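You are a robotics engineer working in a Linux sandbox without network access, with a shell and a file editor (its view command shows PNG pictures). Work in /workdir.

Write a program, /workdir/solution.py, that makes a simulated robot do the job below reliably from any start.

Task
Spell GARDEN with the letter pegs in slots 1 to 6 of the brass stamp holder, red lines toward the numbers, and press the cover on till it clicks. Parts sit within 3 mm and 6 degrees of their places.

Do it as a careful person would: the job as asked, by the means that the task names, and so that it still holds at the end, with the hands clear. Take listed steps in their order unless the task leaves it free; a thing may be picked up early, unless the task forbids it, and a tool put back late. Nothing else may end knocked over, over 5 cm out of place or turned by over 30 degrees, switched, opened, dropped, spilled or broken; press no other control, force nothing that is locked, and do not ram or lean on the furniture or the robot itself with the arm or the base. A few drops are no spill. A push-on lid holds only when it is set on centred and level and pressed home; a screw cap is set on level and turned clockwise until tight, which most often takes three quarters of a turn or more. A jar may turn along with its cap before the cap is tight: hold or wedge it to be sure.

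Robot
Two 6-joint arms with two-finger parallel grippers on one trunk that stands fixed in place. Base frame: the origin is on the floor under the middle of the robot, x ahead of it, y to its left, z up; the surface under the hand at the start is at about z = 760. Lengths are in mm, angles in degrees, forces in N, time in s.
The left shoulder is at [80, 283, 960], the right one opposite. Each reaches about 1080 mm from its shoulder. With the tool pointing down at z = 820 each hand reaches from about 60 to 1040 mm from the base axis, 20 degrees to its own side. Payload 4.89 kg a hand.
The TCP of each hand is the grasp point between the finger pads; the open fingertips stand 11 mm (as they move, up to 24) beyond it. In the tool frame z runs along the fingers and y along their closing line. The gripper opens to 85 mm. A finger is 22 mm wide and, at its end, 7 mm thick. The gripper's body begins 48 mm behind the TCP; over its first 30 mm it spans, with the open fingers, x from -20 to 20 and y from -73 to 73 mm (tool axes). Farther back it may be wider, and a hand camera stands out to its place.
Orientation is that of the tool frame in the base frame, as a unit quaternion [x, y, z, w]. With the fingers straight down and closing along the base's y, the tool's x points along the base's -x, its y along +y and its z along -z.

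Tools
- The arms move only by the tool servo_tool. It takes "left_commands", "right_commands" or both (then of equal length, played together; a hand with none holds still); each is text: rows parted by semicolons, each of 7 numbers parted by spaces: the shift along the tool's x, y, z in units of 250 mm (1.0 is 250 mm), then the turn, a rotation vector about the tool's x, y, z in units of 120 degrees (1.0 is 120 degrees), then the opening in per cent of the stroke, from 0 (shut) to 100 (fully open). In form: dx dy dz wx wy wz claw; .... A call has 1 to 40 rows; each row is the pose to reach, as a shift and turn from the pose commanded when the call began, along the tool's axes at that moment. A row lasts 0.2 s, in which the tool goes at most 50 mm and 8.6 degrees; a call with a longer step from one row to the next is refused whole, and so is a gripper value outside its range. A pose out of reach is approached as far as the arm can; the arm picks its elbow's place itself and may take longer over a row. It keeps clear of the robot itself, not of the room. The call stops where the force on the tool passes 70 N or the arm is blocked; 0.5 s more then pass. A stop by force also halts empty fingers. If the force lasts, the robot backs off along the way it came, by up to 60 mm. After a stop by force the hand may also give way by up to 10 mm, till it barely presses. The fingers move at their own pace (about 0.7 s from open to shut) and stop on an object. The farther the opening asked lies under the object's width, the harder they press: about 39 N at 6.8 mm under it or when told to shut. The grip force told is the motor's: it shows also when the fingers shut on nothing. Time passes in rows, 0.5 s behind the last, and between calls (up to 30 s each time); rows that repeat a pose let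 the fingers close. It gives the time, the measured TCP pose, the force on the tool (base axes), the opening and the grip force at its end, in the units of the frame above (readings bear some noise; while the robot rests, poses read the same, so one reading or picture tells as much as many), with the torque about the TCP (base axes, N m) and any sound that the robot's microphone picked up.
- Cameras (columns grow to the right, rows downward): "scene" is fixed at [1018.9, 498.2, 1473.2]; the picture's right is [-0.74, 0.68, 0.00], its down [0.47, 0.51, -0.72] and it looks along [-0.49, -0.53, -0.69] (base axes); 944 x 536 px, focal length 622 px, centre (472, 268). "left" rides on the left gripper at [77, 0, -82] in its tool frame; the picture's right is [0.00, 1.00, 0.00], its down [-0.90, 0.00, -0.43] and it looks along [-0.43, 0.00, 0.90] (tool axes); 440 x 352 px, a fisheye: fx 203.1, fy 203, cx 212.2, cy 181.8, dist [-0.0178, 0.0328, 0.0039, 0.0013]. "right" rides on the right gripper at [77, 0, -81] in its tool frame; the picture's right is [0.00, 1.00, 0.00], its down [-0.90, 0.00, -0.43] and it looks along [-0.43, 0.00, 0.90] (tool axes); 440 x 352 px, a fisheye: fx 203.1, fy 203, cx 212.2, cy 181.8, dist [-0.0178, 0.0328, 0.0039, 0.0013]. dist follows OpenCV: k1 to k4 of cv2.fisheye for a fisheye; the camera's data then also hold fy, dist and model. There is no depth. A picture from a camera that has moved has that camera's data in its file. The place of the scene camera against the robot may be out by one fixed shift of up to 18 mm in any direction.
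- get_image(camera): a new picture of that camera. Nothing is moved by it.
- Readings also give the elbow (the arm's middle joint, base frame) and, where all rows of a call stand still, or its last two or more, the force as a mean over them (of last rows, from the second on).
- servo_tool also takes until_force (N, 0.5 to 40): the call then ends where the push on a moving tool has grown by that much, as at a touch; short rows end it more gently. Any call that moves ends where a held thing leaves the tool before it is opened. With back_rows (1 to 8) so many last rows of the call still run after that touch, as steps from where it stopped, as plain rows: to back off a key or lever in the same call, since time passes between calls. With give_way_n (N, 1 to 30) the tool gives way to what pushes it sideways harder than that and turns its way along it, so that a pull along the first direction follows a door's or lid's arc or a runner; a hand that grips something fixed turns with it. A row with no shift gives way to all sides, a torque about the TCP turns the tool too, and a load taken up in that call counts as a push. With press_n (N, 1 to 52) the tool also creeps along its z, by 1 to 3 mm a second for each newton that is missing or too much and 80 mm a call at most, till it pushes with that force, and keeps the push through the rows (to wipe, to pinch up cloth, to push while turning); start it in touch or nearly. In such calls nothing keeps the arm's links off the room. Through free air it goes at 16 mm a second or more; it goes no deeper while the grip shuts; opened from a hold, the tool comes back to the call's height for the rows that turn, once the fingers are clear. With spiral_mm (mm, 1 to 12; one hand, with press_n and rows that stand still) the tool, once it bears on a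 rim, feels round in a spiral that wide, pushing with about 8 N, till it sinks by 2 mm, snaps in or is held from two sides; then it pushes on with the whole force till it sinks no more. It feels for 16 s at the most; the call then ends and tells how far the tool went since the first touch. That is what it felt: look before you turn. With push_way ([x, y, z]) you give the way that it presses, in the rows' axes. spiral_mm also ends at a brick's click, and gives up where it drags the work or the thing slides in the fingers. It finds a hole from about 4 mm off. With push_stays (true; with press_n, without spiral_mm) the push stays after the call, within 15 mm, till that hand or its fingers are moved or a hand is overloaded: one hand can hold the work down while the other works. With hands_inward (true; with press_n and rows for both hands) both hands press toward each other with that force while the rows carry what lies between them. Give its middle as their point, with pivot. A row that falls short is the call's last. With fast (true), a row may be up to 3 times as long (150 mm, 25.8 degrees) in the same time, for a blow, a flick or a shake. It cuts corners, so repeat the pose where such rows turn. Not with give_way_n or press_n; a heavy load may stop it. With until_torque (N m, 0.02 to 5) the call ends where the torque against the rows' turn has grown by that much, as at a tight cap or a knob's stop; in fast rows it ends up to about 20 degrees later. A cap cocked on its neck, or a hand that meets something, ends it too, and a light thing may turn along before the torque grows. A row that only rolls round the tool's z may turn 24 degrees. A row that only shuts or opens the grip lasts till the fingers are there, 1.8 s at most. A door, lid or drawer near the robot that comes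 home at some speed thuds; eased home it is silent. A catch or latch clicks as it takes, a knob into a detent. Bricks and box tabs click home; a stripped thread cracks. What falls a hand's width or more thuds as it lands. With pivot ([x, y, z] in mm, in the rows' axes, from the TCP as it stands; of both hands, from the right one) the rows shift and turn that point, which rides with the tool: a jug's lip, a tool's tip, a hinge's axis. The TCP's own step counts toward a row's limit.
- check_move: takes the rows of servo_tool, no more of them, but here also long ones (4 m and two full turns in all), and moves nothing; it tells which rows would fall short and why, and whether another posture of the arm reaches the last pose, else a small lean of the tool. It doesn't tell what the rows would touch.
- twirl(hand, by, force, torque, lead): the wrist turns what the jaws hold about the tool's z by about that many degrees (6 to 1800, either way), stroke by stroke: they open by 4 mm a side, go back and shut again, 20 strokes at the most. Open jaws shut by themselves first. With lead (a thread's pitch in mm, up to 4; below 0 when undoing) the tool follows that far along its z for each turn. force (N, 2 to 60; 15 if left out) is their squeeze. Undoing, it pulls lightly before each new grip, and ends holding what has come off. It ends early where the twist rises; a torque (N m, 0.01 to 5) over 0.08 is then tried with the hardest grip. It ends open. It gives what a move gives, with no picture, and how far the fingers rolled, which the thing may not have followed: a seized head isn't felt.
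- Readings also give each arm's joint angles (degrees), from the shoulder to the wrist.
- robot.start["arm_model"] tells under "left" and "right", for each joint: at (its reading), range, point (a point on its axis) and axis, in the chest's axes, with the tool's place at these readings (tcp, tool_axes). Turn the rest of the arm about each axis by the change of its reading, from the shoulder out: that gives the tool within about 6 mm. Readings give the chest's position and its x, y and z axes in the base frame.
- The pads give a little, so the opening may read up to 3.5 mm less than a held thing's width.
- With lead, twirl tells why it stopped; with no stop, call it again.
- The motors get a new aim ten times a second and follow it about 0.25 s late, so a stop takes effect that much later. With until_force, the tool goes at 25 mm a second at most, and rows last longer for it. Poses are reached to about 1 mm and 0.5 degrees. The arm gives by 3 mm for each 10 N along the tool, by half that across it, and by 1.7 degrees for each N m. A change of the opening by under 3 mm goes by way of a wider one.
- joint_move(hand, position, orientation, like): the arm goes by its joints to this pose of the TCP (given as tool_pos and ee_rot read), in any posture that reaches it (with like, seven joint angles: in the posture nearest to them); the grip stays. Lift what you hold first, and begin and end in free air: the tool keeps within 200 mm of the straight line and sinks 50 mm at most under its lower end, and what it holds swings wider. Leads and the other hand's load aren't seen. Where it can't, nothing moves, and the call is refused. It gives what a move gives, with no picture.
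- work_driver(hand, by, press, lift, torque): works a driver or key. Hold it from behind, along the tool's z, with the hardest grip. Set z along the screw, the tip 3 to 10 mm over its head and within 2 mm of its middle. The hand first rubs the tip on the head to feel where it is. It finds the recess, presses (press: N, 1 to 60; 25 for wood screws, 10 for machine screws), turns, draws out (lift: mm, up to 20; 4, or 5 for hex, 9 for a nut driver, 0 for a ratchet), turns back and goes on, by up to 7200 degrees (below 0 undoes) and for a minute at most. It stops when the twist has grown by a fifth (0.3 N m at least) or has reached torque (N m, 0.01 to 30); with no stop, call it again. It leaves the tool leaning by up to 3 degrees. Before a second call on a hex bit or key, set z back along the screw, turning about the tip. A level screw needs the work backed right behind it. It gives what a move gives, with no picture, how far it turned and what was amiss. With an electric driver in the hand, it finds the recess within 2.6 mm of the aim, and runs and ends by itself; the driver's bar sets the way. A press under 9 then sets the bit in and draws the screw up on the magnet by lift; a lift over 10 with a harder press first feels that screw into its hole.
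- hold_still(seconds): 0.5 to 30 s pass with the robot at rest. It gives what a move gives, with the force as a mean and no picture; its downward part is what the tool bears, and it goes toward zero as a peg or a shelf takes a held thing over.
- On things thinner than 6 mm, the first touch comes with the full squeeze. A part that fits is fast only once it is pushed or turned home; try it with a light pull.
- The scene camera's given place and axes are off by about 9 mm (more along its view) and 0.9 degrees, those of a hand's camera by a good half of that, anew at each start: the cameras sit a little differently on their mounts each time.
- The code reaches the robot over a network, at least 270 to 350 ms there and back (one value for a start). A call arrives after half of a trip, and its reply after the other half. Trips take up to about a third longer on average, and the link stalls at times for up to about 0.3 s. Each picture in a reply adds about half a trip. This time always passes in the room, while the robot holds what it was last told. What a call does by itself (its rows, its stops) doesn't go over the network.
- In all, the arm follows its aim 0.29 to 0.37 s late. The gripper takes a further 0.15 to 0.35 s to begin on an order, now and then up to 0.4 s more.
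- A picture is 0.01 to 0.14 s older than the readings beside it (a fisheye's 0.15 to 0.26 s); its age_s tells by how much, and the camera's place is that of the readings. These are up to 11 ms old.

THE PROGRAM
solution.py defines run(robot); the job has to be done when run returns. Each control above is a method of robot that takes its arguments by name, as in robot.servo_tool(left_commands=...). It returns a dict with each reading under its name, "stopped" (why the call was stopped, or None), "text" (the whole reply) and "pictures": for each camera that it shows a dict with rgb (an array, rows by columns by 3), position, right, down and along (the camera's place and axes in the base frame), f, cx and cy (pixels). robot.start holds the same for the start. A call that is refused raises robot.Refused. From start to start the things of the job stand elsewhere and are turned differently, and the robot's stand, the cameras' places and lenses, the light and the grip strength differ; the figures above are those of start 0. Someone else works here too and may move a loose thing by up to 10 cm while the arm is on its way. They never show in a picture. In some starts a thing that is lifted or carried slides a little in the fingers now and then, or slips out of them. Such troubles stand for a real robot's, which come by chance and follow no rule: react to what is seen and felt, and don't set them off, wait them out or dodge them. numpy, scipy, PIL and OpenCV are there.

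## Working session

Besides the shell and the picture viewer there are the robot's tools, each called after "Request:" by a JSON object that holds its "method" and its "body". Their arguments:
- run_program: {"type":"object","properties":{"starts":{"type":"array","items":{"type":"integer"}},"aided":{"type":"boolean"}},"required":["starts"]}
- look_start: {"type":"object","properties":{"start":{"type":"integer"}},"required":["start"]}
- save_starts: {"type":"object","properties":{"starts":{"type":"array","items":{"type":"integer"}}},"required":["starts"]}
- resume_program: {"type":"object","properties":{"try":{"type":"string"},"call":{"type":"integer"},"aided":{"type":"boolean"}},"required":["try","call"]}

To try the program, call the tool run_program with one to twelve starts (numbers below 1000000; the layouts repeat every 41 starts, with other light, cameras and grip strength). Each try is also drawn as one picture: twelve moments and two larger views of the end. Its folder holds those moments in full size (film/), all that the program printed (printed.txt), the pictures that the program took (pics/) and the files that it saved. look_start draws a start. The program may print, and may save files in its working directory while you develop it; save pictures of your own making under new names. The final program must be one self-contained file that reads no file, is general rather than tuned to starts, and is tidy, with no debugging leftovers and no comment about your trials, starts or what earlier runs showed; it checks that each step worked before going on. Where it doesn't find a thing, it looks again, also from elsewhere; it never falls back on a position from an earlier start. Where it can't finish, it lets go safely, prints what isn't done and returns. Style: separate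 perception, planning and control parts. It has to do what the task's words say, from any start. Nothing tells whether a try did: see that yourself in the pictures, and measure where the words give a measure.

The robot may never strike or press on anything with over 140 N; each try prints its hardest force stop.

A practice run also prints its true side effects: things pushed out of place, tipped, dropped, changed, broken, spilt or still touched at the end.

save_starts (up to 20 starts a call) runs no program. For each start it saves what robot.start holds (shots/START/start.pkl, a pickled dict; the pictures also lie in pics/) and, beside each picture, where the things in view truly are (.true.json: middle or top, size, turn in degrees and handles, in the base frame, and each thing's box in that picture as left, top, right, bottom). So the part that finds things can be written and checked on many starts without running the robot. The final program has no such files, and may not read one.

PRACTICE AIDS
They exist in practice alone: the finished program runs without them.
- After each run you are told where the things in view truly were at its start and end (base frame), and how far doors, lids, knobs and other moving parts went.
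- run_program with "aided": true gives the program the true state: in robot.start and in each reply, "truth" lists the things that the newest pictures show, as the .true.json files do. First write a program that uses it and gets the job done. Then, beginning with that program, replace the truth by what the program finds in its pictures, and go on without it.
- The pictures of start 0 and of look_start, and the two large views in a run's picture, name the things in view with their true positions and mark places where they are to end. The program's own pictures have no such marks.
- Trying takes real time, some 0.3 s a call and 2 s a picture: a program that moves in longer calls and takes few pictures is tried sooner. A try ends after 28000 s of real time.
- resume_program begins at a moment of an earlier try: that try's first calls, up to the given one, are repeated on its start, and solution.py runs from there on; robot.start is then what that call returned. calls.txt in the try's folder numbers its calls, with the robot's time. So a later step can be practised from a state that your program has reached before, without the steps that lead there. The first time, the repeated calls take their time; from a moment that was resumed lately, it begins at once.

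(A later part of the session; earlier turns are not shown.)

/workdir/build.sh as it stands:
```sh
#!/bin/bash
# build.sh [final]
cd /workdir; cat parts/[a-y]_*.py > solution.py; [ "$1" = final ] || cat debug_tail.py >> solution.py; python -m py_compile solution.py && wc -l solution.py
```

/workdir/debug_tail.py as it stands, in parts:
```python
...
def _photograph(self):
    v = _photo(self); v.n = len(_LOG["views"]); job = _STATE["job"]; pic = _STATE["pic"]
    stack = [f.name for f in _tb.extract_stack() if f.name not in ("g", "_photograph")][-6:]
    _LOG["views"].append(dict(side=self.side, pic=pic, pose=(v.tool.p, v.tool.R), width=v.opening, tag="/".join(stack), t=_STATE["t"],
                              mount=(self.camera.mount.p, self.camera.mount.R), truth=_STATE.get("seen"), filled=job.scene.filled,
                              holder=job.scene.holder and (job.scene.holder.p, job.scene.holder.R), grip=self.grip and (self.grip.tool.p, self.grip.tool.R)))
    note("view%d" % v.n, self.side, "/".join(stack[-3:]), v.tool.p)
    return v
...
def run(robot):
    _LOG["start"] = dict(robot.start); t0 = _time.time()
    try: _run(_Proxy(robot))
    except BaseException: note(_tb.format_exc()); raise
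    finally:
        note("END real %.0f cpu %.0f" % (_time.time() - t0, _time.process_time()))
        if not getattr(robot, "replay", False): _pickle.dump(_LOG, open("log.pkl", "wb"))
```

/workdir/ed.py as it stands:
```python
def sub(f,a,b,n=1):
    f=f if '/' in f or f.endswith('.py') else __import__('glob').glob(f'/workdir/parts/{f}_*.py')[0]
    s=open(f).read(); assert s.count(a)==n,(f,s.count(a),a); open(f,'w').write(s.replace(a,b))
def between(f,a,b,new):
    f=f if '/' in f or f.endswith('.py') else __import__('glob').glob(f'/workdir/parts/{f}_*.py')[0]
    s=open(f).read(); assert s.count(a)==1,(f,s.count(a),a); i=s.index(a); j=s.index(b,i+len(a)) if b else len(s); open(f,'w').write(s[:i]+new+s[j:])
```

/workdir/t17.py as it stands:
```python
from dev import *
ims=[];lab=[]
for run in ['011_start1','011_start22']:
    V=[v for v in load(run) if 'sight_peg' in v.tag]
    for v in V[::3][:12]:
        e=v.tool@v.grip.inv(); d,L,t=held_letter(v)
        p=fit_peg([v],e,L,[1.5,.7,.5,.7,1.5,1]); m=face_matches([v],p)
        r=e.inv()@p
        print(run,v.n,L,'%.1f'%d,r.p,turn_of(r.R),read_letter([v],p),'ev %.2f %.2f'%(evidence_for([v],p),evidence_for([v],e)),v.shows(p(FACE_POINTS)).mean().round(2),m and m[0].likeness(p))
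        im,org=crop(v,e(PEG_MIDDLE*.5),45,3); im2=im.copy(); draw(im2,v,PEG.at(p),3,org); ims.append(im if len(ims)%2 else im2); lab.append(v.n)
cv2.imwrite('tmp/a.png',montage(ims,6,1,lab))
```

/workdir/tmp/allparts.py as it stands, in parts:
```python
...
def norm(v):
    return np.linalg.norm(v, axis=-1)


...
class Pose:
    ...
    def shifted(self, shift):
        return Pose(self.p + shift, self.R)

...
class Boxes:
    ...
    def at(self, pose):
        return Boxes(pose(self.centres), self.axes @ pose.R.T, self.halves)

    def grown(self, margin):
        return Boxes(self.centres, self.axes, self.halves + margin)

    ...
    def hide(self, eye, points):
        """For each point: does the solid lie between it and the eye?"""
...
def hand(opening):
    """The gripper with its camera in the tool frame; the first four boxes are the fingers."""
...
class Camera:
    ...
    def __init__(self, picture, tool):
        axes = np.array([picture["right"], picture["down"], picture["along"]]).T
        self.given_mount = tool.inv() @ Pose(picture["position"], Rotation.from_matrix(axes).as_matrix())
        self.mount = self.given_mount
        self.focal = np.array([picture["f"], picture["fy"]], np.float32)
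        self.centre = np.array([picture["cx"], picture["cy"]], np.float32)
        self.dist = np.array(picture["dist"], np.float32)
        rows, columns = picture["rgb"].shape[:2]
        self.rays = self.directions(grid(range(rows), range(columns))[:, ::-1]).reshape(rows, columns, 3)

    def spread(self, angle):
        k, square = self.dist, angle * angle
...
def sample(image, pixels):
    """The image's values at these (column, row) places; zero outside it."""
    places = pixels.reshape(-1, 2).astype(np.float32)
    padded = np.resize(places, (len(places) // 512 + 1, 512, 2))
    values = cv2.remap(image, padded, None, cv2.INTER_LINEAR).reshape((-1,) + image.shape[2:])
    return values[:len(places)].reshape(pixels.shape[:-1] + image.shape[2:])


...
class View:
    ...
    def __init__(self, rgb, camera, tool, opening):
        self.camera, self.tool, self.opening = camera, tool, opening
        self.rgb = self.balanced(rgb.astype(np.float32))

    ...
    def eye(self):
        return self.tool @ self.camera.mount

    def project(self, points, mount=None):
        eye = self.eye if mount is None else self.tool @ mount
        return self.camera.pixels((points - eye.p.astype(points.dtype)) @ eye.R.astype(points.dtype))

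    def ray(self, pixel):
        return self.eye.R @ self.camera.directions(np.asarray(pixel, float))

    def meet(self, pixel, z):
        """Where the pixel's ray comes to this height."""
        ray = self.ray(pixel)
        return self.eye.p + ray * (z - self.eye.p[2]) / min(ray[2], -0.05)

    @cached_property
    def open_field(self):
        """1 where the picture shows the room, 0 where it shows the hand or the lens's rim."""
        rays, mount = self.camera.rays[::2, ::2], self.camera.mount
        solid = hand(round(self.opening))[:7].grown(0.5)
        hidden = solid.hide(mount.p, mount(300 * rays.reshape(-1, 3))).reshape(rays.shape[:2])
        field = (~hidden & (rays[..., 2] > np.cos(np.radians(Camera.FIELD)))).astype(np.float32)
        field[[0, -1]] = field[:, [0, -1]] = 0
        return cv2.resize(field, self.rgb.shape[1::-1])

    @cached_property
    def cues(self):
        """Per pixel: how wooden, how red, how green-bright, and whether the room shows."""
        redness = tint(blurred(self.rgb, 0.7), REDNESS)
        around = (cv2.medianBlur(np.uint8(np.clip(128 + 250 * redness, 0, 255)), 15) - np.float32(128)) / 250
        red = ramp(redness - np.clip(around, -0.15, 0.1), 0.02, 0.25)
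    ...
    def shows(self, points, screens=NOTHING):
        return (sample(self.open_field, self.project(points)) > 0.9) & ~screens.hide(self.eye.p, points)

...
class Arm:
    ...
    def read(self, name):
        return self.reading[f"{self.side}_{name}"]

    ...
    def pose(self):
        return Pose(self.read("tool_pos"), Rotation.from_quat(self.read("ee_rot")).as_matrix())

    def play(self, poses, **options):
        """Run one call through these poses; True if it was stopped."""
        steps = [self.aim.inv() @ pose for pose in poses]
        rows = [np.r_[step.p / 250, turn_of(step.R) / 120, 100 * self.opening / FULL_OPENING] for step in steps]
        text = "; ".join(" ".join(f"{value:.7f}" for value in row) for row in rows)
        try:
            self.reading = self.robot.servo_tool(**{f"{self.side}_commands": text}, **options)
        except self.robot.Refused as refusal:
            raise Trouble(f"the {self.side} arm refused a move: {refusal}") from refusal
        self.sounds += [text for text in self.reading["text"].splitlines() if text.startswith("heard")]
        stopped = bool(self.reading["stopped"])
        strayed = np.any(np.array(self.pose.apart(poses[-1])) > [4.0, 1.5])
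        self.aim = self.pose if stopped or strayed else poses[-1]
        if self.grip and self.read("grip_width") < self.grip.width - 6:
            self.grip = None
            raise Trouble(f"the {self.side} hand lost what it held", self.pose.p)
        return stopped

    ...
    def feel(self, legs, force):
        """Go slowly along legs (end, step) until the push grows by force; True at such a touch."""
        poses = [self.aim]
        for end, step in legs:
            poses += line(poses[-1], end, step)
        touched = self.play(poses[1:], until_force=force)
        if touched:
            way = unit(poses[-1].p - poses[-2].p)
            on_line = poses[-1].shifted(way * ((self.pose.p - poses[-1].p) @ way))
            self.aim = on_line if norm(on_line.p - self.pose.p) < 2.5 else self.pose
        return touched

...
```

View /workdir/tmp/a.png

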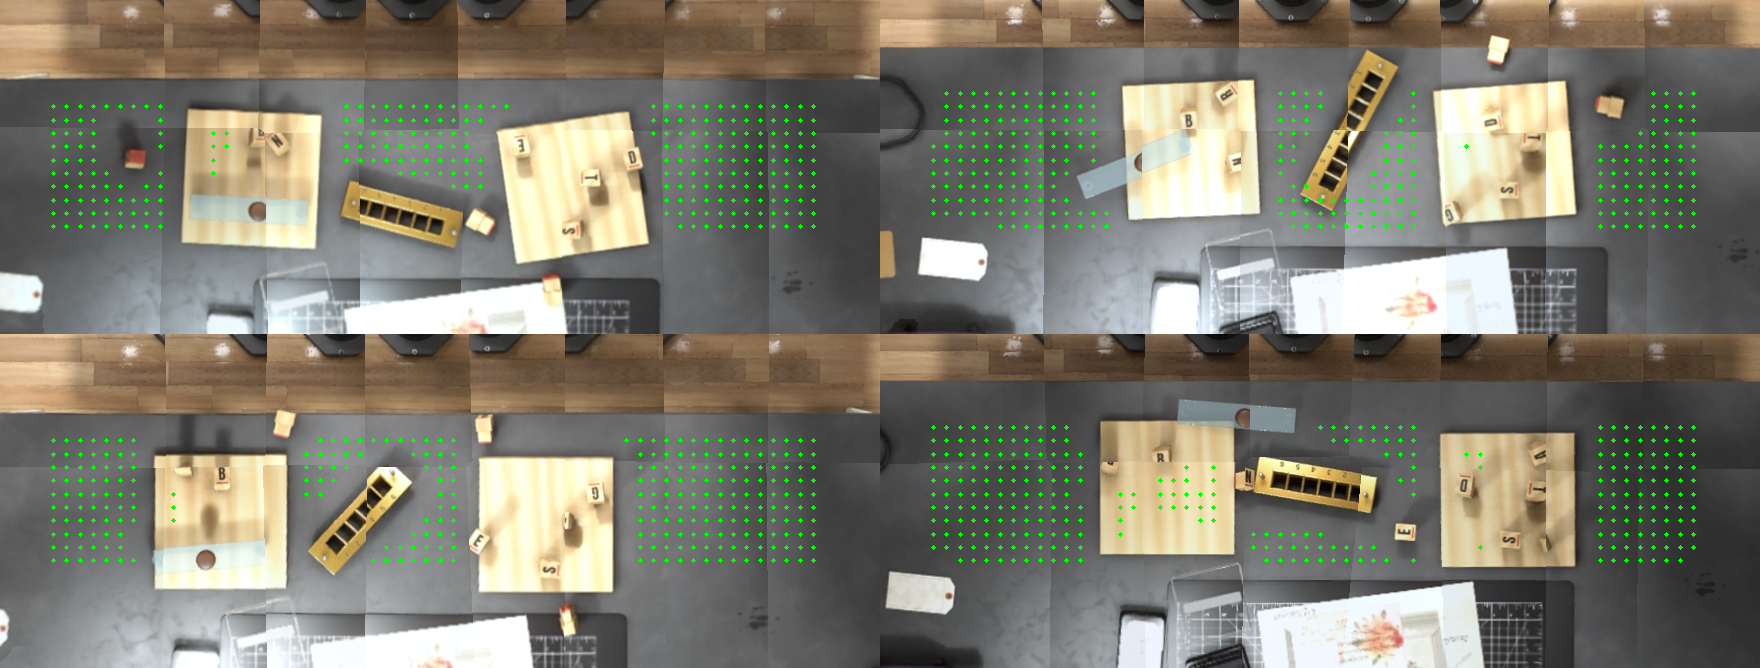

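```bash
cd /workdir && python - <<'E'
from ed import *
sub('debug_tail.py','if not getattr(robot, "replay", False): _pickle','if type(robot).__name__ != "Replay": _pickle')
between('g','        strayed =','        if self.grip and','''        self.aim = self.pose if stopped or norm(self.pose.p - poses[-1].p) > 15 else poses[-1]
''')
sub('g','''            self.aim = on_line if norm(on_line.p - self.pose.p) < 2.5 else self.pose
''','''            self.aim = on_line if norm(on_line.p - self.pose.p) < 4 else self.pose
        elif norm(np.array(self.read("contact_force"))) < 2.5:
            self.aim = self.aim.shifted(0.5 * (self.pose.p - self.aim.p))
''')
between('c','    @cached_property\n    def open_field','    @cached_property\n    def cues','''    @cached_property
    def open_field(self):
        """1 where the picture shows the room, 0 where it shows the hand or the lens's rim."""
        mount, rays = self.camera.mount, self.camera.rays[::2, ::2]
        hidden = self.gripper.hide(mount.p, mount(300 * rays.reshape(-1, 3))).reshape(rays.shape[:2])
        return cv2.resize(np.float32(~hidden), self.rgb.shape[1::-1]) * self.camera.field

''')
sub('c','''        self.camera, self.tool, self.opening = camera, tool, opening
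''','''        self.camera, self.tool, self.gripper = camera, tool, hand(round(opening))[:7].grown(0.5)
''')
sub('c','''.reshape(rows, columns, 3)
''','''.reshape(rows, columns, 3)
        self.field = np.pad(np.float32(self.rays[3:-3, 3:-3, 2] > np.cos(np.radians(self.FIELD))), 3)
''')
sub('c','''        return (sample(self.open_field, self.project(points)) > 0.9) & ~screens.hide(self.eye.p, points)''','''        hidden = (self.gripper.at(self.tool) + screens).hide(self.eye.p, points)
        return (sample(self.camera.field, self.project(points)) > 0.9) & ~hidden''')
sub('debug_tail.py','width=v.opening','width=self.read("grip_width")')
E
./build.sh; cat runs/011_start1/pics/$(ls runs/011_start1/pics | grep json | sed -n 30p); ls runs/011_start22/pics | head -8; grep -n -E "lost|left the|PRINT|TRUE" runs/011_start22/notes.txt | grep -B3 -A6 lost | cut -c1-330; tail -1 runs/011_start*/notes.txt
```

```text
1876 solution.py
{"position": [508.9, -20.1, 1007.9], "right": [0.0004, 1.0, 0.0036], "down": [0.9027, -0.0019, 0.4303], "along": [0.4303, 0.0031, -0.9027], "f": 203.1, "cx": 212.2, "cy": 181.8, "fy": 203.0, "dist": [-0.0178, 0.0328, 0.0039, 0.0013], "model": "fisheye", "age_s": 0.231}000_left.json
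000_left.png
000_right.json
000_right.png
000_scene.json
000_scene.png
004_left.json
004_left.png
400: 629.5         TRUE letter d peg [600.0, 41.0, 779.0] yaw 137.0 tilt 1 [760.0, 797.0]
404: 633.1        TRUE letter d peg [608.0, 23.0, 778.0] yaw 138.0 tilt 0 [760.0, 797.0]
405: 633.1      . left 14 {} [664.1 -73.8 873.3] err [ 0.05 -0.    3.02] F [0.7, -0.2, -0.4] M [-0.03, 0.0, 0.0] w 13.9 0.1 ['stopped in row 14 (left hand): the held thing left the tool; the commanded pose is now the measured one']
406: 633.1  PRINT set_letter: the left hand lost what it held
429: 665.7        TRUE letter d peg [663.0, -76.0, 838.0] yaw 136.0 tilt 1 [820.0, 857.0]
432: 665.7  PRINT set_letter: the peg sits badly in the fingers
434: 669.2       TRUE letter d peg [600.0, 40.0, 839.0] yaw 136.0 tilt 0 [821.0, 858.0]
435: 674.2       TRUE letter d peg [600.0, 40.0, 779.0] yaw 137.0 tilt 0 [760.0, 797.0]
450: 689.8        TRUE letter d peg [664.0, -76.0, 837.0] yaw 137.0 tilt 1 [818.0, 855.0]
453: 689.8  PRINT set_letter: the peg sits badly in the fingers
--
775:1069.7       TRUE letter d peg [601.0, 40.0, 835.0] yaw 137.0 tilt 0 [816.0, 853.0]
776:1074.1       TRUE letter d peg [601.0, 40.0, 779.0] yaw 137.0 tilt 0 [760.0, 797.0]
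791:1088.3      . left 13 {} [655.1 -57.6 882.4] err [-10.34  18.3   12.64] F [-1.4, 0.4, -0.1] M [-0.04, -0.07, 0.01] w 13.9 0.0 ['stopped in row 11 (left hand): the held thing left the tool; the commanded pose is now the measured one']
792:1088.3  PRINT set_letter: the left hand lost what it held
814:1120.7        TRUE letter d peg [664.0, -74.0, 838.0] yaw 138.0 tilt 0 [820.0, 857.0]
817:1120.7  PRINT set_letter: the peg sits badly in the fingers
819:1124.1       TRUE letter d peg [598.0, 43.0, 838.0] yaw 138.0 tilt 0 [819.0, 856.0]
820:1129.0       TRUE letter d peg [600.0, 42.0, 778.0] yaw 138.0 tilt 0 [760.0, 797.0]
840:1158.2        TRUE letter g peg [714.0, -120.0, 836.0] yaw 138.0 tilt 0 [817.0, 854.0]
843:1158.2  PRINT set_letter: the peg sits badly in the fingerstail: option used in invalid context -- 1
```

Request:
{"method": "run_program", "body": {"starts": [0,22], "aided": true}}

```text
start 0: the program ran to its end; ended at 1935 s after 751 calls; force stops 0; side effects: none; picture: runs/012_start0/film.png
truly, at the start (base frame, mm): stamp holder middle [720.0, -21.0, 777.0], turned -105.0 degrees; letter g peg middle [828.0, 206.0, 773.0], turned -172.0 degrees; letter a peg middle [733.0, 104.0, 770.0], turned 60.0 degrees; letter r peg middle [641.0, -420.0, 778.0], turned 174.0 degrees; letter d peg middle [647.0, 323.0, 786.0], turned 104.0 degrees; letter e peg middle [628.0, 158.0, 786.0], turned -81.0 degrees; letter n peg middle [623.0, -198.0, 786.0], turned -52.0 degrees; clear cover middle [713.0, -245.0, 793.0], turned -93.0 degrees; letter t peg middle [671.0, 269.0, 786.0], turned 3.0 degrees; letter s peg middle [738.0, 245.0, 786.0], turned -176.0 degrees; first letter board middle [681.0, 238.0, 764.0], turned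 -81.0 degrees; letter b peg middle [613.0, -240.0, 786.0], turned 90.0 degrees; second letter board middle [668.0, -243.0, 764.0], turned -93.0 degrees
truly, at the end (base frame, mm): stamp holder middle [720.0, -21.0, 777.0], turned -105.0 degrees; letter g peg middle [737.0, 31.0, 779.0], turned -104.0 degrees; letter a peg middle [731.0, 10.0, 779.0], turned -105.0 degrees; letter r peg middle [599.0, -1.0, 778.0], turned -105.0 degrees; letter d peg middle [600.0, -59.0, 778.0], turned -105.0 degrees; letter e peg middle [602.0, 61.0, 778.0], turned -104.0 degrees; letter n peg middle [709.0, -75.0, 779.0], turned -105.0 degrees; clear cover middle [713.0, -245.0, 793.0], turned -93.0 degrees; letter b peg middle [613.0, -240.0, 786.0], turned 90.0 degrees; letter t peg middle [671.0, 269.0, 786.0], turned 3.0 degrees; second letter board middle [668.0, -243.0, 764.0], turned -93.0 degrees; first letter board middle [681.0, 238.0, 764.0], turned -81.0 degrees; white tag middle [840.0, -610.0, 760.0], turned -96.0 degrees; letter s peg middle [738.0, 245.0, 786.0], turned -176.0 degrees
truly, parts that move: heat tool switch slides from 0 (shut) to 12 (open) mm: 0 at the start, 0 to 0 on the way, 0 at the end
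set_letter: the left hand lost what it held
set_letter: the peg sits badly in the fingers
set_letter: the peg sits badly in the fingers
set_letter: the peg sits badly in the fingers
set_letter: the peg sits badly in the fingers
set_letter: the peg sits badly in the fingers
set_letter: the peg sits badly in the fingers
set_letter: the peg sits badly in the fingers
set_letter: the peg sits badly in the fingers
set_letter: the peg sits badly in the fingers
set_letter: the left hand lost what it held
set_letter: the peg is not where it was
set_letter: the peg sits badly in the fingers
set_letter: the right hand lost what it held
set_letter: the peg sits badly in the fingers
set_letter: the peg sits badly in the fingers
set_letter: the peg sits badly in the fingers
set_letter: the peg sits badly in the fingers
set_letter: the peg sits badly in the fingers
set_letter: the peg sits badly in the fingers
set_letter: the peg sits badly in the fingers
set_letter: the peg is not where it was
set_letter: the peg sits badly in the fingers
set_letter: the peg sits badly in the fingers
set_letter: the right hand lost what it held
set_letter: the left hand lost what it held
set_letter: the peg sits badly in the fingers
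set_letter: the peg sits badly in the fingers
set_letter: the peg sits badly in the fingers
set_letter: the right hand lost what it held
set_letter: the peg sits badly in the fingers
set_letter: the peg sits badly in the fingers
set_letter: the peg sits badly in the fingers
set_letter: the peg sits badly in the fingers
set_letter: the peg sits badly in the fingers
set_letter: the peg sits badly in the fingers
set_letter: the peg sits badly in the fingers
set_letter: the peg is not where it was
set_letter: the peg sits badly in the fingers
set_letter: the peg sits badly in the fingers
set_letter: the peg sits badly in the fingers
set_letter: the peg sits badly in the fingers
set_letter: the peg sits badly in the fingers
set_letter: the peg sits badly in the fingers
set_letter: the peg sits badly in the fingers
set_letter: the peg sits badly in the fingers
set_letter: the peg sits badly in the fingers
set_letter: the peg sits badly in the fingers
set_letter: the peg sits badly in the fingers
set_letter: the peg sits badly in the fingers
set_letter: the peg sits badly in the fingers
Not done: R is not in slot 3; D is not in slot 4; E is not in slot 5; the cover is not on

start 22: the program ran to its end; ended at 1873 s after 751 calls; force stops 0; side effects: none; picture: runs/012_start22/film.png
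truly, at the start (base frame, mm): stamp holder middle [675.0, -81.0, 777.0], turned 137.0 degrees; letter g peg middle [645.0, 277.0, 786.0], turned -84.0 degrees; letter a peg middle [821.0, 232.0, 773.0], turned -169.0 degrees; letter r peg middle [605.0, -340.0, 786.0], turned 90.0 degrees; letter d peg middle [541.0, 110.0, 773.0], turned 93.0 degrees; letter e peg middle [707.0, 105.0, 786.0], turned 56.0 degrees; letter n peg middle [534.0, -193.0, 770.0], turned 174.0 degrees; clear cover middle [730.0, -309.0, 793.0], turned -85.0 degrees; letter t peg middle [680.0, 231.0, 786.0], turned -6.0 degrees; letter s peg middle [743.0, 197.0, 786.0], turned 175.0 degrees; first letter board middle [685.0, 199.0, 764.0], turned -90.0 degrees; letter b peg middle [625.0, -290.0, 786.0], turned 93.0 degrees; second letter board middle [680.0, -290.0, 764.0], turned -90.0 degrees
truly, at the end (base frame, mm): stamp holder middle [675.0, -81.0, 777.0], turned 137.0 degrees; letter g peg middle [599.0, -120.0, 778.0], turned 136.0 degrees; letter a peg middle [600.0, 40.0, 778.0], turned 138.0 degrees; letter r peg middle [681.0, -90.0, 779.0], turned 137.0 degrees; letter d peg middle [681.0, 19.0, 778.0], turned 138.0 degrees; letter e peg middle [649.0, -61.0, 779.0], turned 137.0 degrees; letter n peg middle [633.0, -46.0, 779.0], turned 138.0 degrees; clear cover middle [730.0, -309.0, 793.0], turned -85.0 degrees; letter b peg middle [625.0, -290.0, 786.0], turned 93.0 degrees; second letter board middle [680.0, -290.0, 764.0], turned -90.0 degrees; letter t peg middle [680.0, 231.0, 786.0], turned -6.0 degrees; white tag middle [840.0, -660.0, 760.0], turned -96.0 degrees; first letter board middle [685.0, 199.0, 764.0], turned -90.0 degrees
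g sits badly in the fingers
set_letter: the peg sits badly in the fingers
set_letter: the peg sits badly in the fingers
set_letter: the peg sits badly in the fingers
set_letter: the peg sits badly in the fingers
set_letter: the peg sits badly in the fingers
set_letter: the peg sits badly in the fingers
set_letter: the peg is not where it was
set_letter: the peg sits badly in the fingers
set_letter: the peg sits badly in the fingers
set_letter: the peg sits badly in the fingers
set_letter: the peg sits badly in the fingers
set_letter: the peg sits badly in the fingers
set_letter: the peg sits badly in the fingers
set_letter: the peg sits badly in the fingers
set_letter: the peg sits badly in the fingers
set_letter: the peg sits badly in the fingers
set_letter: the left hand lost what it held
set_letter: the peg sits badly in the fingers
set_letter: the peg sits badly in the fingers
set_letter: the peg sits badly in the fingers
set_letter: the peg sits badly in the fingers
set_letter: the peg sits badly in the fingers
set_letter: the peg sits badly in the fingers
set_letter: the peg sits badly in the fingers
set_letter: the peg sits badly in the fingers
set_letter: the peg sits badly in the fingers
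set_letter: the peg sits badly in the fingers
set_letter: the left hand lost what it held
set_letter: the peg sits badly in the fingers
set_letter: the peg sits badly in the fingers
set_letter: the peg sits badly in the fingers
set_letter: the peg sits badly in the fingers
set_letter: the peg sits badly in the fingers
set_letter: the peg sits badly in the fingers
set_letter: the peg sits badly in the fingers
set_letter: the peg sits badly in the fingers
set_letter: the peg sits badly in the fingers
set_letter: the peg sits badly in the fingers
set_letter: the peg sits badly in the fingers
set_letter: the peg sits badly in the fingers
set_letter: the peg sits badly in the fingers
set_letter: the peg sits badly in the fingers
set_letter: the peg sits badly in the fingers
set_letter: the peg sits badly in the fingers
set_letter: the peg sits badly in the fingers
set_letter: the peg sits badly in the fingers
set_letter: the peg sits badly in the fingers
set_letter: the peg sits badly in the fingers
set_letter: the peg sits badly in the fingers
set_letter: the peg sits badly in the fingers
set_letter: the peg sits badly in the fingers
set_letter: the peg sits badly in the fingers
Not done: G is not in slot 1; A is not in slot 2; D is not in slot 4; the cover is not on
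```

```bash
cd /workdir; tail -n1 runs/012_start0/notes.txt; ls -la runs/012_start0/log.pkl; sed -i "s/\['011_start1','011_start22'\]/['012_start0','012_start22']/; s/V\[::3\]\[:12\]/V[::4][:12]/" t17.py && python t17.py
```

```text
1935.0  END real 2317 cpu 51
-rw-r--r-- 1 agent agent 97078458 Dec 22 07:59 runs/012_start0/log.pkl
012_start0 41 G 0.7 [-0.12  0.06 -0.09] [ 0.34 -0.66  0.21] (None, np.float64(0.784029458304857)) ev 0.97 0.89 1.0 [0.78 0.74 0.75 0.76 0.6  0.74 0.72 0.57 0.76]
012_start0 54 A 1.4 [ 0.43  1.97 -0.04] [ 0.74 -1.88 -0.31] ('A', np.float64(0.8678435175646754)) ev 1.31 0.27 1.0 [0.78 0.87 0.83 0.79 0.65 0.82 0.74 0.66 0.81]
012_start0 70 R 2.9 [0.63 0.81 0.01] [-0.27 -0.63 -0.02] (None, np.float64(0.7385568591997561)) ev 1.14 0.79 1.0 [0.68 0.7  0.71 0.69 0.57 0.74 0.65 0.55 0.7 ]
012_start0 90 D 0.7 [ 0.09 -0.05  0.09] [ 0.24 -1.84  0.1 ] (None, np.float64(0.8304541637515959)) ev 0.92 0.76 1.0 [0.8  0.78 0.81 0.83 0.62 0.8  0.73 0.59 0.82]
012_start0 98 E 1.7 [-0.35  0.59  0.1 ] [ 0.25 -1.53 -0.37] (None, np.float64(0.8476930932343909)) ev 1.09 0.78 1.0 [0.79 0.75 0.8  0.78 0.85 0.76 0.77 0.71 0.81]
012_start0 105 N 2.5 [-0.04 -0.01  0.03] [-0.1   0.21  0.19] ('N', np.float64(0.895505459232859)) ev 1.64 1.63 1.0 [0.78 0.81 0.86 0.8  0.64 0.9  0.73 0.62 0.84]
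012_start0 119 R 0.7 [0.04 1.22 0.13] [-0.05 -1.38 -0.56] (None, np.float64(0.8484424845858607)) ev 1.02 0.56 1.0 [0.79 0.81 0.85 0.8  0.64 0.83 0.75 0.62 0.83]
012_start0 144 D 0.2 [0.1 0.4 0. ] [ 0.07 -0.37 -0.09] (None, np.float64(0.8165226285916103)) ev 0.91 0.84 1.0 [0.79 0.79 0.81 0.82 0.62 0.79 0.73 0.6  0.81]
012_start0 152 E 1.5 [ 0.5  -0.04  0.08] [ 0.53 -0.84  0.12] (None, np.float64(0.7397943812519205)) ev 1.02 0.81 1.0 [0.71 0.69 0.7  0.67 0.74 0.66 0.7  0.63 0.71]
012_start0 172 R 0.5 [-0.04  0.07  0.11] [ 0.04 -1.31 -0.26] (None, np.float64(0.8384433958970005)) ev 0.92 0.81 1.0 [0.78 0.8  0.84 0.8  0.63 0.82 0.74 0.61 0.82]
012_start0 180 D 2.7 [ 1.91 -0.08 -0.26] [ 0.49  0.8  -0.82] (None, np.float64(0.8307044750956118)) ev 0.66 1.03 1.0 [0.8  0.8  0.82 0.82 0.63 0.79 0.75 0.62 0.83]
012_start0 188 E 0.7 [ 0.17  0.05 -0.17] [ 0.62 -0.44  0.81] (None, np.float64(0.7709327234528296)) ev 0.92 0.85 1.0 [0.71 0.69 0.69 0.66 0.77 0.66 0.71 0.64 0.7 ]
012_start22 22 G 1.3 [-0.68  0.87  0.08] [-0.46 -0.78  0.39] (None, np.float64(0.8026838867972478)) ev 1.18 0.91 1.0 [0.8  0.68 0.76 0.78 0.67 0.68 0.73 0.54 0.76]
012_start22 30 G 1.6 [-0.53 -0.7   0.06] [-0.39  0.64  0.51] (None, np.float64(0.796355183592531)) ev 1.08 0.69 1.0 [0.8  0.66 0.74 0.77 0.67 0.65 0.72 0.53 0.74]
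012_start22 50 A 1.3 [-0.36 -0.23  0.2 ] [-0.79  0.17  0.19] (None, np.float64(0.8526963132131242)) ev 1.43 1.38 1.0 [0.75 0.85 0.82 0.75 0.65 0.76 0.7  0.62 0.76]
012_start22 61 R 1.3 [-0.22  0.54  0.  ] [ 0.59 -0.43  0.26] ('R', np.float64(0.9373252499547406)) ev 1.60 1.71 1.0 [0.87 0.85 0.94 0.89 0.76 0.87 0.81 0.58 0.91]
012_start22 66 R 2.8 [-0.64  0.23  0.09] [ 0.12  0.21 -0.31] (None, np.float64(0.6217990915481836)) ev 0.26 0.14 0.94 [0.56 0.58 0.62 0.58 0.49 0.6  0.51 0.5  0.59]
012_start22 78 D 1.1 [-0.44  1.5   0.11] [-0.97 -1.51 -0.02] (None, np.float64(0.8550830399824809)) ev 1.11 0.56 1.0 [0.8  0.72 0.81 0.86 0.68 0.75 0.73 0.55 0.83]
012_start22 86 E 1.6 [-0.34 -0.17  0.02] [-0.93  0.98  0.22] (None, np.float64(0.8426774528012518)) ev 1.04 0.89 1.0 [0.64 0.59 0.64 0.62 0.84 0.55 0.64 0.71 0.66]
012_start22 101 N 3.2 [ 0.84  0.93 -0.21] [ 0.67 -0.05 -0.61] ('N', np.float64(0.8918245013221291)) ev 0.93 0.52 1.0 [0.79 0.81 0.86 0.8  0.67 0.89 0.74 0.58 0.82]
012_start22 109 G 1.9 [-0.44  0.01  0.15] [ 0.05 -0.32  0.24] (None, np.float64(0.7956509598936595)) ev 1.15 1.15 1.0 [0.8  0.67 0.74 0.77 0.68 0.66 0.72 0.53 0.75]
012_start22 117 A 0.8 [-0.83  0.74  0.08] [ 0.14 -0.4  -0.32] (None, np.float64(0.835458974291748)) ev 1.41 0.97 1.0 [0.74 0.84 0.8  0.74 0.64 0.74 0.69 0.62 0.75]
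012_start22 128 D 0.8 [ 0.05  0.17 -0.02] [ 0.   -0.35  0.27] (None, np.float64(0.8502080238308608)) ev 1.23 1.13 1.0 [0.81 0.73 0.81 0.85 0.68 0.76 0.73 0.56 0.83]
012_start22 136 D 0.7 [-0.03  0.55  0.06] [ 0.04 -0.37  0.03] (None, np.float64(0.8592940260057459)) ev 1.24 1.03 1.0 [0.82 0.75 0.82 0.86 0.69 0.77 0.74 0.59 0.84]
```

View /workdir/tmp/a.png

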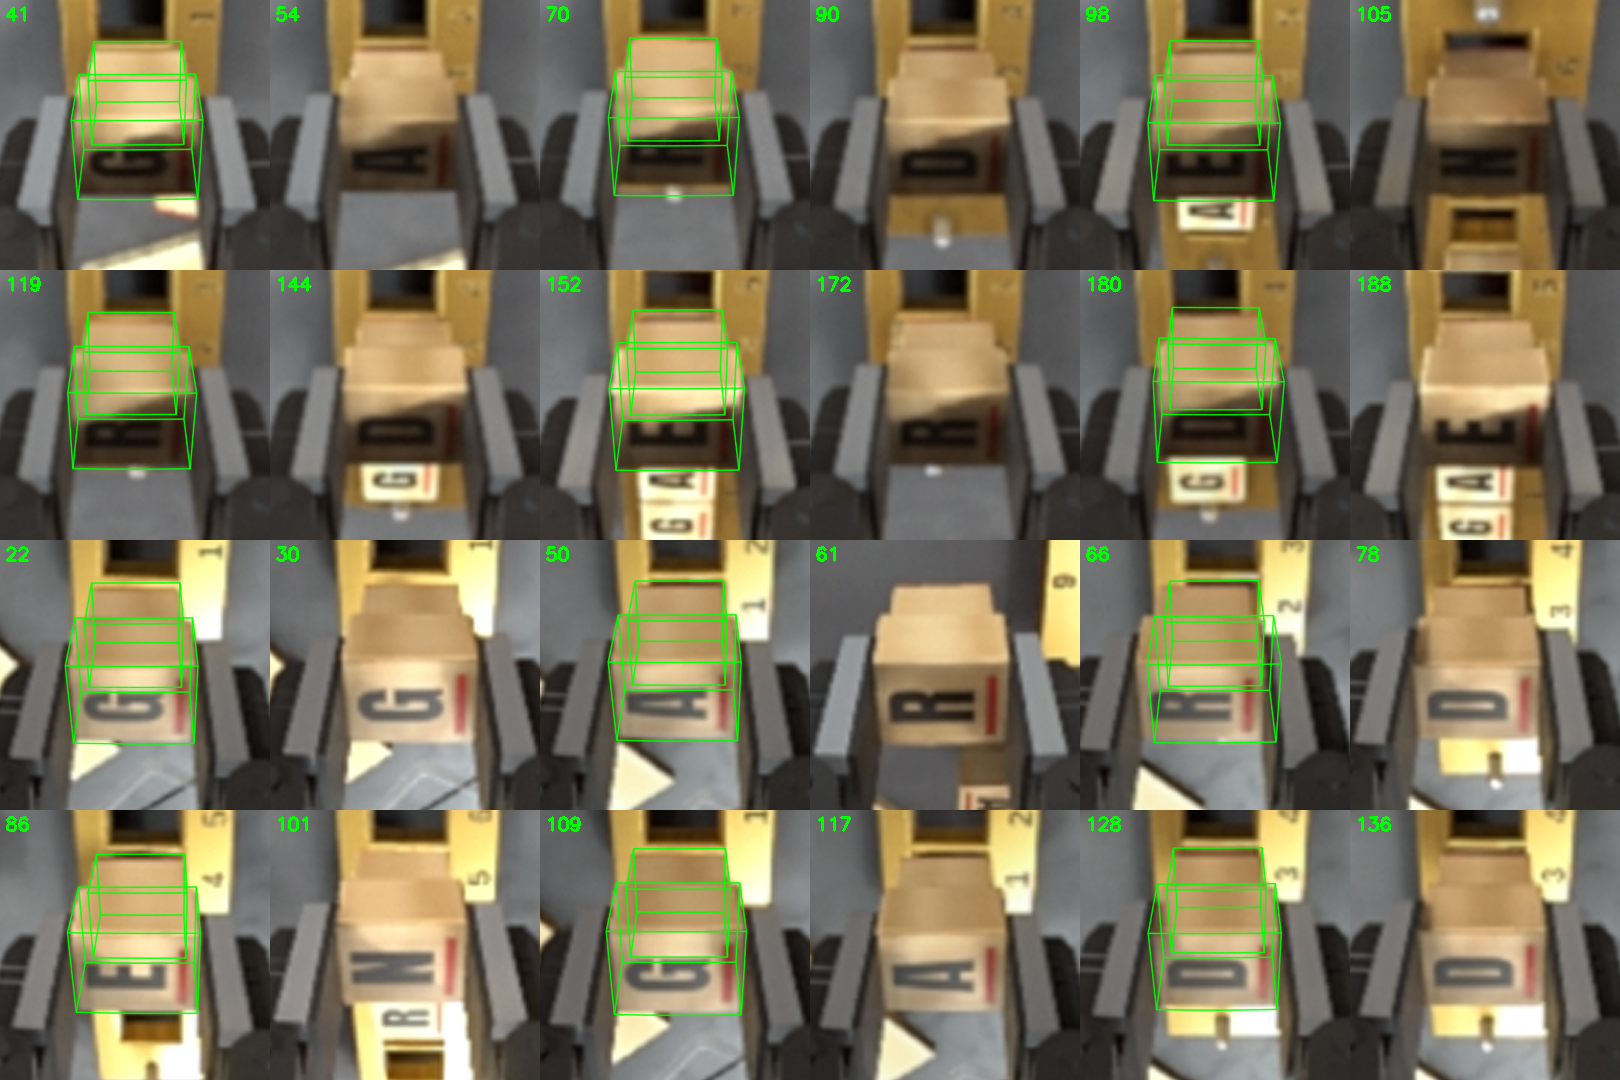

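```bash
cd /workdir && ls && wc -l parts/* && cat parts/a_geometry.py parts/b_shapes.py
```

```text
__pycache__
build.sh
crop.py
debug_tail.py
dev.py
ed.py
explib.py
lab.py
mont.py
parts
pics
runs
shots
solution.py
src
start0
t1.py
t10.py
t11.py
t12.py
t13.py
t14.py
t15.py
t16.py
t17.py
t2.py
t3.py
t4.py
t5.py
t6.py
t7.py
t8.py
t9.py
tmp
truth.py
vis0.py
  148 parts/a_geometry.py
   63 parts/b_shapes.py
  271 parts/c_views.py
  150 parts/d_holder.py
  304 parts/e_pegs.py
  293 parts/f_planning.py
  100 parts/g_control.py
  465 parts/h_job.py
 1794 total
"""Spell GARDEN with letter pegs in the brass stamp holder and press the cover on.

Lengths are in mm, angles in degrees, forces in N. The parts of this file: geometry, shapes
of the things, perception, planning, control, and the job that ties them together.
"""
import itertools
from dataclasses import dataclass
from functools import cached_property, lru_cache

import cv2
import numpy as np
from scipy.spatial.transform import Rotation

WORD = "GARDEN"


# ======================================================================================
# Geometry
# ======================================================================================

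UP = np.array([0.0, 0.0, 1.0])
DOWN = np.diag([-1.0, 1.0, -1.0])


def rot(vector):
    """The rotation matrix of a rotation vector."""
    return cv2.Rodrigues(np.radians(np.asarray(vector, float)))[0]


def rot_z(angle):
    return rot([0, 0, angle])


def turn_of(R):
    """The rotation vector of a rotation matrix."""
    return Rotation.from_matrix(R).as_rotvec(degrees=True)


def norm(v):
    return np.linalg.norm(v, axis=-1)


def unit(v):
    return v / (norm(v)[..., None] + 1e-9)


def wrap(angle):
    return (angle + 180.0) % 360.0 - 180.0


def heading(v):
    return np.degrees(np.arctan2(v[1], v[0]))


def grid(*axes):
    """All combinations of the given coordinates, one point a row."""
    return np.stack(np.meshgrid(*axes, indexing="ij"), -1).reshape(-1, len(axes)).astype(float)


class Pose:
    """A rigid placement; calling it maps points from its own frame to the outer one."""

    def __init__(self, p=(0, 0, 0), R=None):
        self.p = np.array(p, float)
        self.R = np.eye(3) if R is None else np.array(R, float)

    def __matmul__(self, other):
        return Pose(self(other.p), self.R @ other.R)

    def __call__(self, points):
        return np.asarray(points, float) @ self.R.T + self.p

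    def inv(self):
        return Pose(-self.p @ self.R, self.R.T)

    def shifted(self, shift):
        return Pose(self.p + shift, self.R)

    def at_height(self, z):
        return Pose([self.p[0], self.p[1], z], self.R)

    def nudged(self, step):
        """Shifted by step[:3] and turned about its own origin by step[3:], in outer axes."""
        return Pose(self.p + step[:3], rot(step[3:]) @ self.R)

    def apart(self, other):
        """Distance and angle to another pose."""
        return norm(self.p - other.p), norm(turn_of(self.R @ other.R.T))

    @property
    def yaw(self):
        return heading(self.R[:, 0])


class Boxes:
    """A solid made of oriented boxes."""

    def __init__(self, centres, axes, halves):
        self.centres, self.axes, self.halves = centres, axes, halves

    @staticmethod
    def spanning(*spans):
        """Boxes along the axes, each given as (x0, x1, y0, y1, z0, z1)."""
        spans = np.array(spans, float).reshape(-1, 3, 2)
        return Boxes(spans.mean(2), np.tile(np.eye(3), (len(spans), 1, 1)), np.ptp(spans, axis=2) / 2)

    def __add__(self, other):
        return Boxes(np.r_[self.centres, other.centres], np.r_[self.axes, other.axes],
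                     np.r_[self.halves, other.halves])

    def __getitem__(self, which):
        return Boxes(self.centres[which], self.axes[which], self.halves[which])

    def at(self, pose):
        return Boxes(pose(self.centres), self.axes @ pose.R.T, self.halves)

    def grown(self, margin):
        return Boxes(self.centres, self.axes, self.halves + margin)

    @property
    def corners(self):
        return self.centres[:, None] + (grid(*[(-1, 1)] * 3) * self.halves[:, None]) @ self.axes

    def gap(self, other, enough=30.0):
        """The least separation from another solid, capped; below zero where they overlap."""
        offsets = other.centres - self.centres[:, None]
        i, j = np.nonzero(norm(offsets) < norm(self.halves)[:, None] + norm(other.halves) + enough)
        a, b = self.axes[i], other.axes[j]
        ways = np.concatenate([a, b, unit(np.cross(a[:, :, None], b[:, None]).reshape(-1, 9, 3))], 1)
        extents = np.concatenate([a * self.halves[i, :, None], b * other.halves[j, :, None]], 1)
        gaps = np.abs(ways @ offsets[i, j, :, None])[..., 0] - np.abs(ways @ extents.transpose(0, 2, 1)).sum(2)
        return np.where(norm(ways) > 0.9, gaps, -np.inf).max(1).min(initial=enough)

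    def hide(self, eye, points):
        """For each point: does the solid lie between it and the eye?"""
        ways = points - eye
        hidden = np.zeros(ways.shape[:-1], bool)
        for centre, axes, half in zip(self.centres, self.axes, self.halves):
            enter, leave = 0.0, 1.0
            for axis, extent in zip(axes, half):
                speed = 1 / (ways @ axis + 1e-9)
                middle, span = (centre - eye) @ axis * speed, extent * np.abs(speed)
                enter, leave = np.maximum(enter, middle - span), np.minimum(leave, middle + span)
            hidden |= enter < leave
        return hidden


NOTHING = Boxes.spanning()


# ======================================================================================
# Shapes of the things and of the hand
# ======================================================================================

NOMINAL_TABLE = 760.0
BOARD_HEIGHT = 8.0

# Peg: origin in the middle of the letter face, x the way of reading, z out of the face.
PEG_LENGTH, HEAD_LENGTH = 37.0, 18.0
HEAD_SIZE = (21.0, 26.0)
PEG = Boxes.spanning((-10.5, 10.5, -13, 13, -HEAD_LENGTH, 0), (-9, 9, -11, 11, -PEG_LENGTH, -HEAD_LENGTH))
PEG_MIDDLE = np.array([0.0, 0.0, -PEG_LENGTH / 2])
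RED_LINE = np.array([0.0, -9.5, 0.0])
RED_FOOT = np.array([0.0, 0.0, -PEG_LENGTH])
GLYPH_MIDDLE, GLYPH_HEIGHT, GLYPH_STROKE = 1.95, 15.9, 2.6
GLYPHS = {
    "G": [[(2.4, 3.9), (2.2, 5.6), (1.2, 6.7), (-1.3, 6.7), (-2.4, 5.2), (-2.4, -5.2), (-1.5, -6.8), (1.2, -6.8),
           (2.3, -5.3)], [(2.3, -8), (2.3, -0.2), (1.4, -0.2)]],
    "A": [[(-2.8, -8), (-1.1, 8)], [(2.8, -8), (1.1, 8)], [(-2, -4.2), (2, -4.2)]],
    "R": [[(-2.4, -8), (-2.4, 8)], [(-2.4, 6.8), (1.4, 6.8), (2.3, 5.7), (2.3, 2.5), (1.1, 0.8), (-2.4, 0.8)],
          [(1.1, 0.8), (2.2, -1.4), (2.3, -8)]],
    "D": [[(-2.4, -8), (-2.4, 8)], [(-2.4, 6.9), (0.8, 6.9), (2.4, 5.2), (2.4, -5), (0.8, -6.9), (-2.4, -6.9)]],
    "E": [[(-1.8, -8), (-1.8, 8)], [(-1.8, 6.8), (1.8, 6.8)], [(-1.8, 0.3), (1.3, 0.3)], [(-1.8, -6.8), (1.8, -6.8)]],
    "N": [[(-2.6, -8), (-2.6, 8)], [(-2.3, 8), (2.3, -8)], [(2.6, -8), (2.6, 8)]],
    "S": [[(2.3, 4.6), (2, 5.9), (0.8, 6.8), (-0.9, 6.8), (-2.1, 5.6), (-2.2, 3), (2.2, -2), (2.3, -5.3), (1.2, -6.8),
           (-1, -6.8), (-2.3, -5.5), (-2.3, -3.4)]],
    "T": [[(-2.3, 6.7), (2.3, 6.7)], [(0, 6.7), (0, -8)]],
    "B": [[(-2.5, -8), (-2.5, 8)], [(-2.5, 6.9), (1, 6.9), (2.2, 5.8), (2.1, 2.7), (1.1, 0.9), (-2.5, 0.9)],
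          [(1.1, 0.9), (2.5, -1.5), (2.5, -5.3), (0.9, -6.9), (-2.5, -6.9)]],
}

# Holder: origin on the top face in the middle of the slots, x from slot 1 to 6, numbers at -y.
HOLDER_HEIGHT, SLOT_PITCH, SEATED_HEIGHT = 20.0, 22.0, 18.0
HOLDER = Boxes.spanning((-88, 88, -28, 22, -HOLDER_HEIGHT, 0), (-81, -74, -3.5, 3.5, 0, 15), (74, 81, -3.5, 3.5, 0, 15))

# Cover: origin on the top of the plate under the knob, x along the plate.
PLATE_HEIGHT, KNOB_RADIUS = 24.0, 12.0
KNOB = np.array([0.0, 0.0, 16.5])
COVER = Boxes.spanning((-87, 87, -17, 17, -4, 0), (-12, 12, -12, 12, 0, 26),
                       (-84, -71, -6.5, 6.5, -PLATE_HEIGHT, -4), (71, 84, -6.5, 6.5, -PLATE_HEIGHT, -4))


def seat(slot):
    """The pose of a seated peg in the holder's frame; slots count from 0."""
    return Pose([(slot - 2.5) * SLOT_PITCH, 0, SEATED_HEIGHT])


def fingertip(opening):
    """How far the fingertips stand beyond the TCP: the fingers swing on links."""
    return np.sqrt(57.5 ** 2 - (opening / 2 - 5.5) ** 2) - 33.0


@lru_cache(maxsize=None)
def hand(opening):
    """The gripper with its camera in the tool frame; the first four boxes are the fingers."""
    tip, pad = fingertip(opening), opening / 2
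    fingers = [(-11, 11, pad, pad + 7.5, tip - 40, tip), (-8, 8, pad + 7, pad + 14, tip - 40, tip - 6)]
    links = [(-20, 20, pad, pad + 33, tip - 62, tip - 38)]
    mirrored = [(x0, x1, s * y0, s * y1, z0, z1) for x0, x1, y0, y1, z0, z1 in fingers + links for s in (-1, 1)]
    return Boxes.spanning(*mirrored, (-20, 20, -73, 73, -90, -48), (-38, 38, -45, 45, -230, -78),
                          (-56, -28, -20, 20, -112, -72), (30, 95, -16, 16, -112, -66))
```

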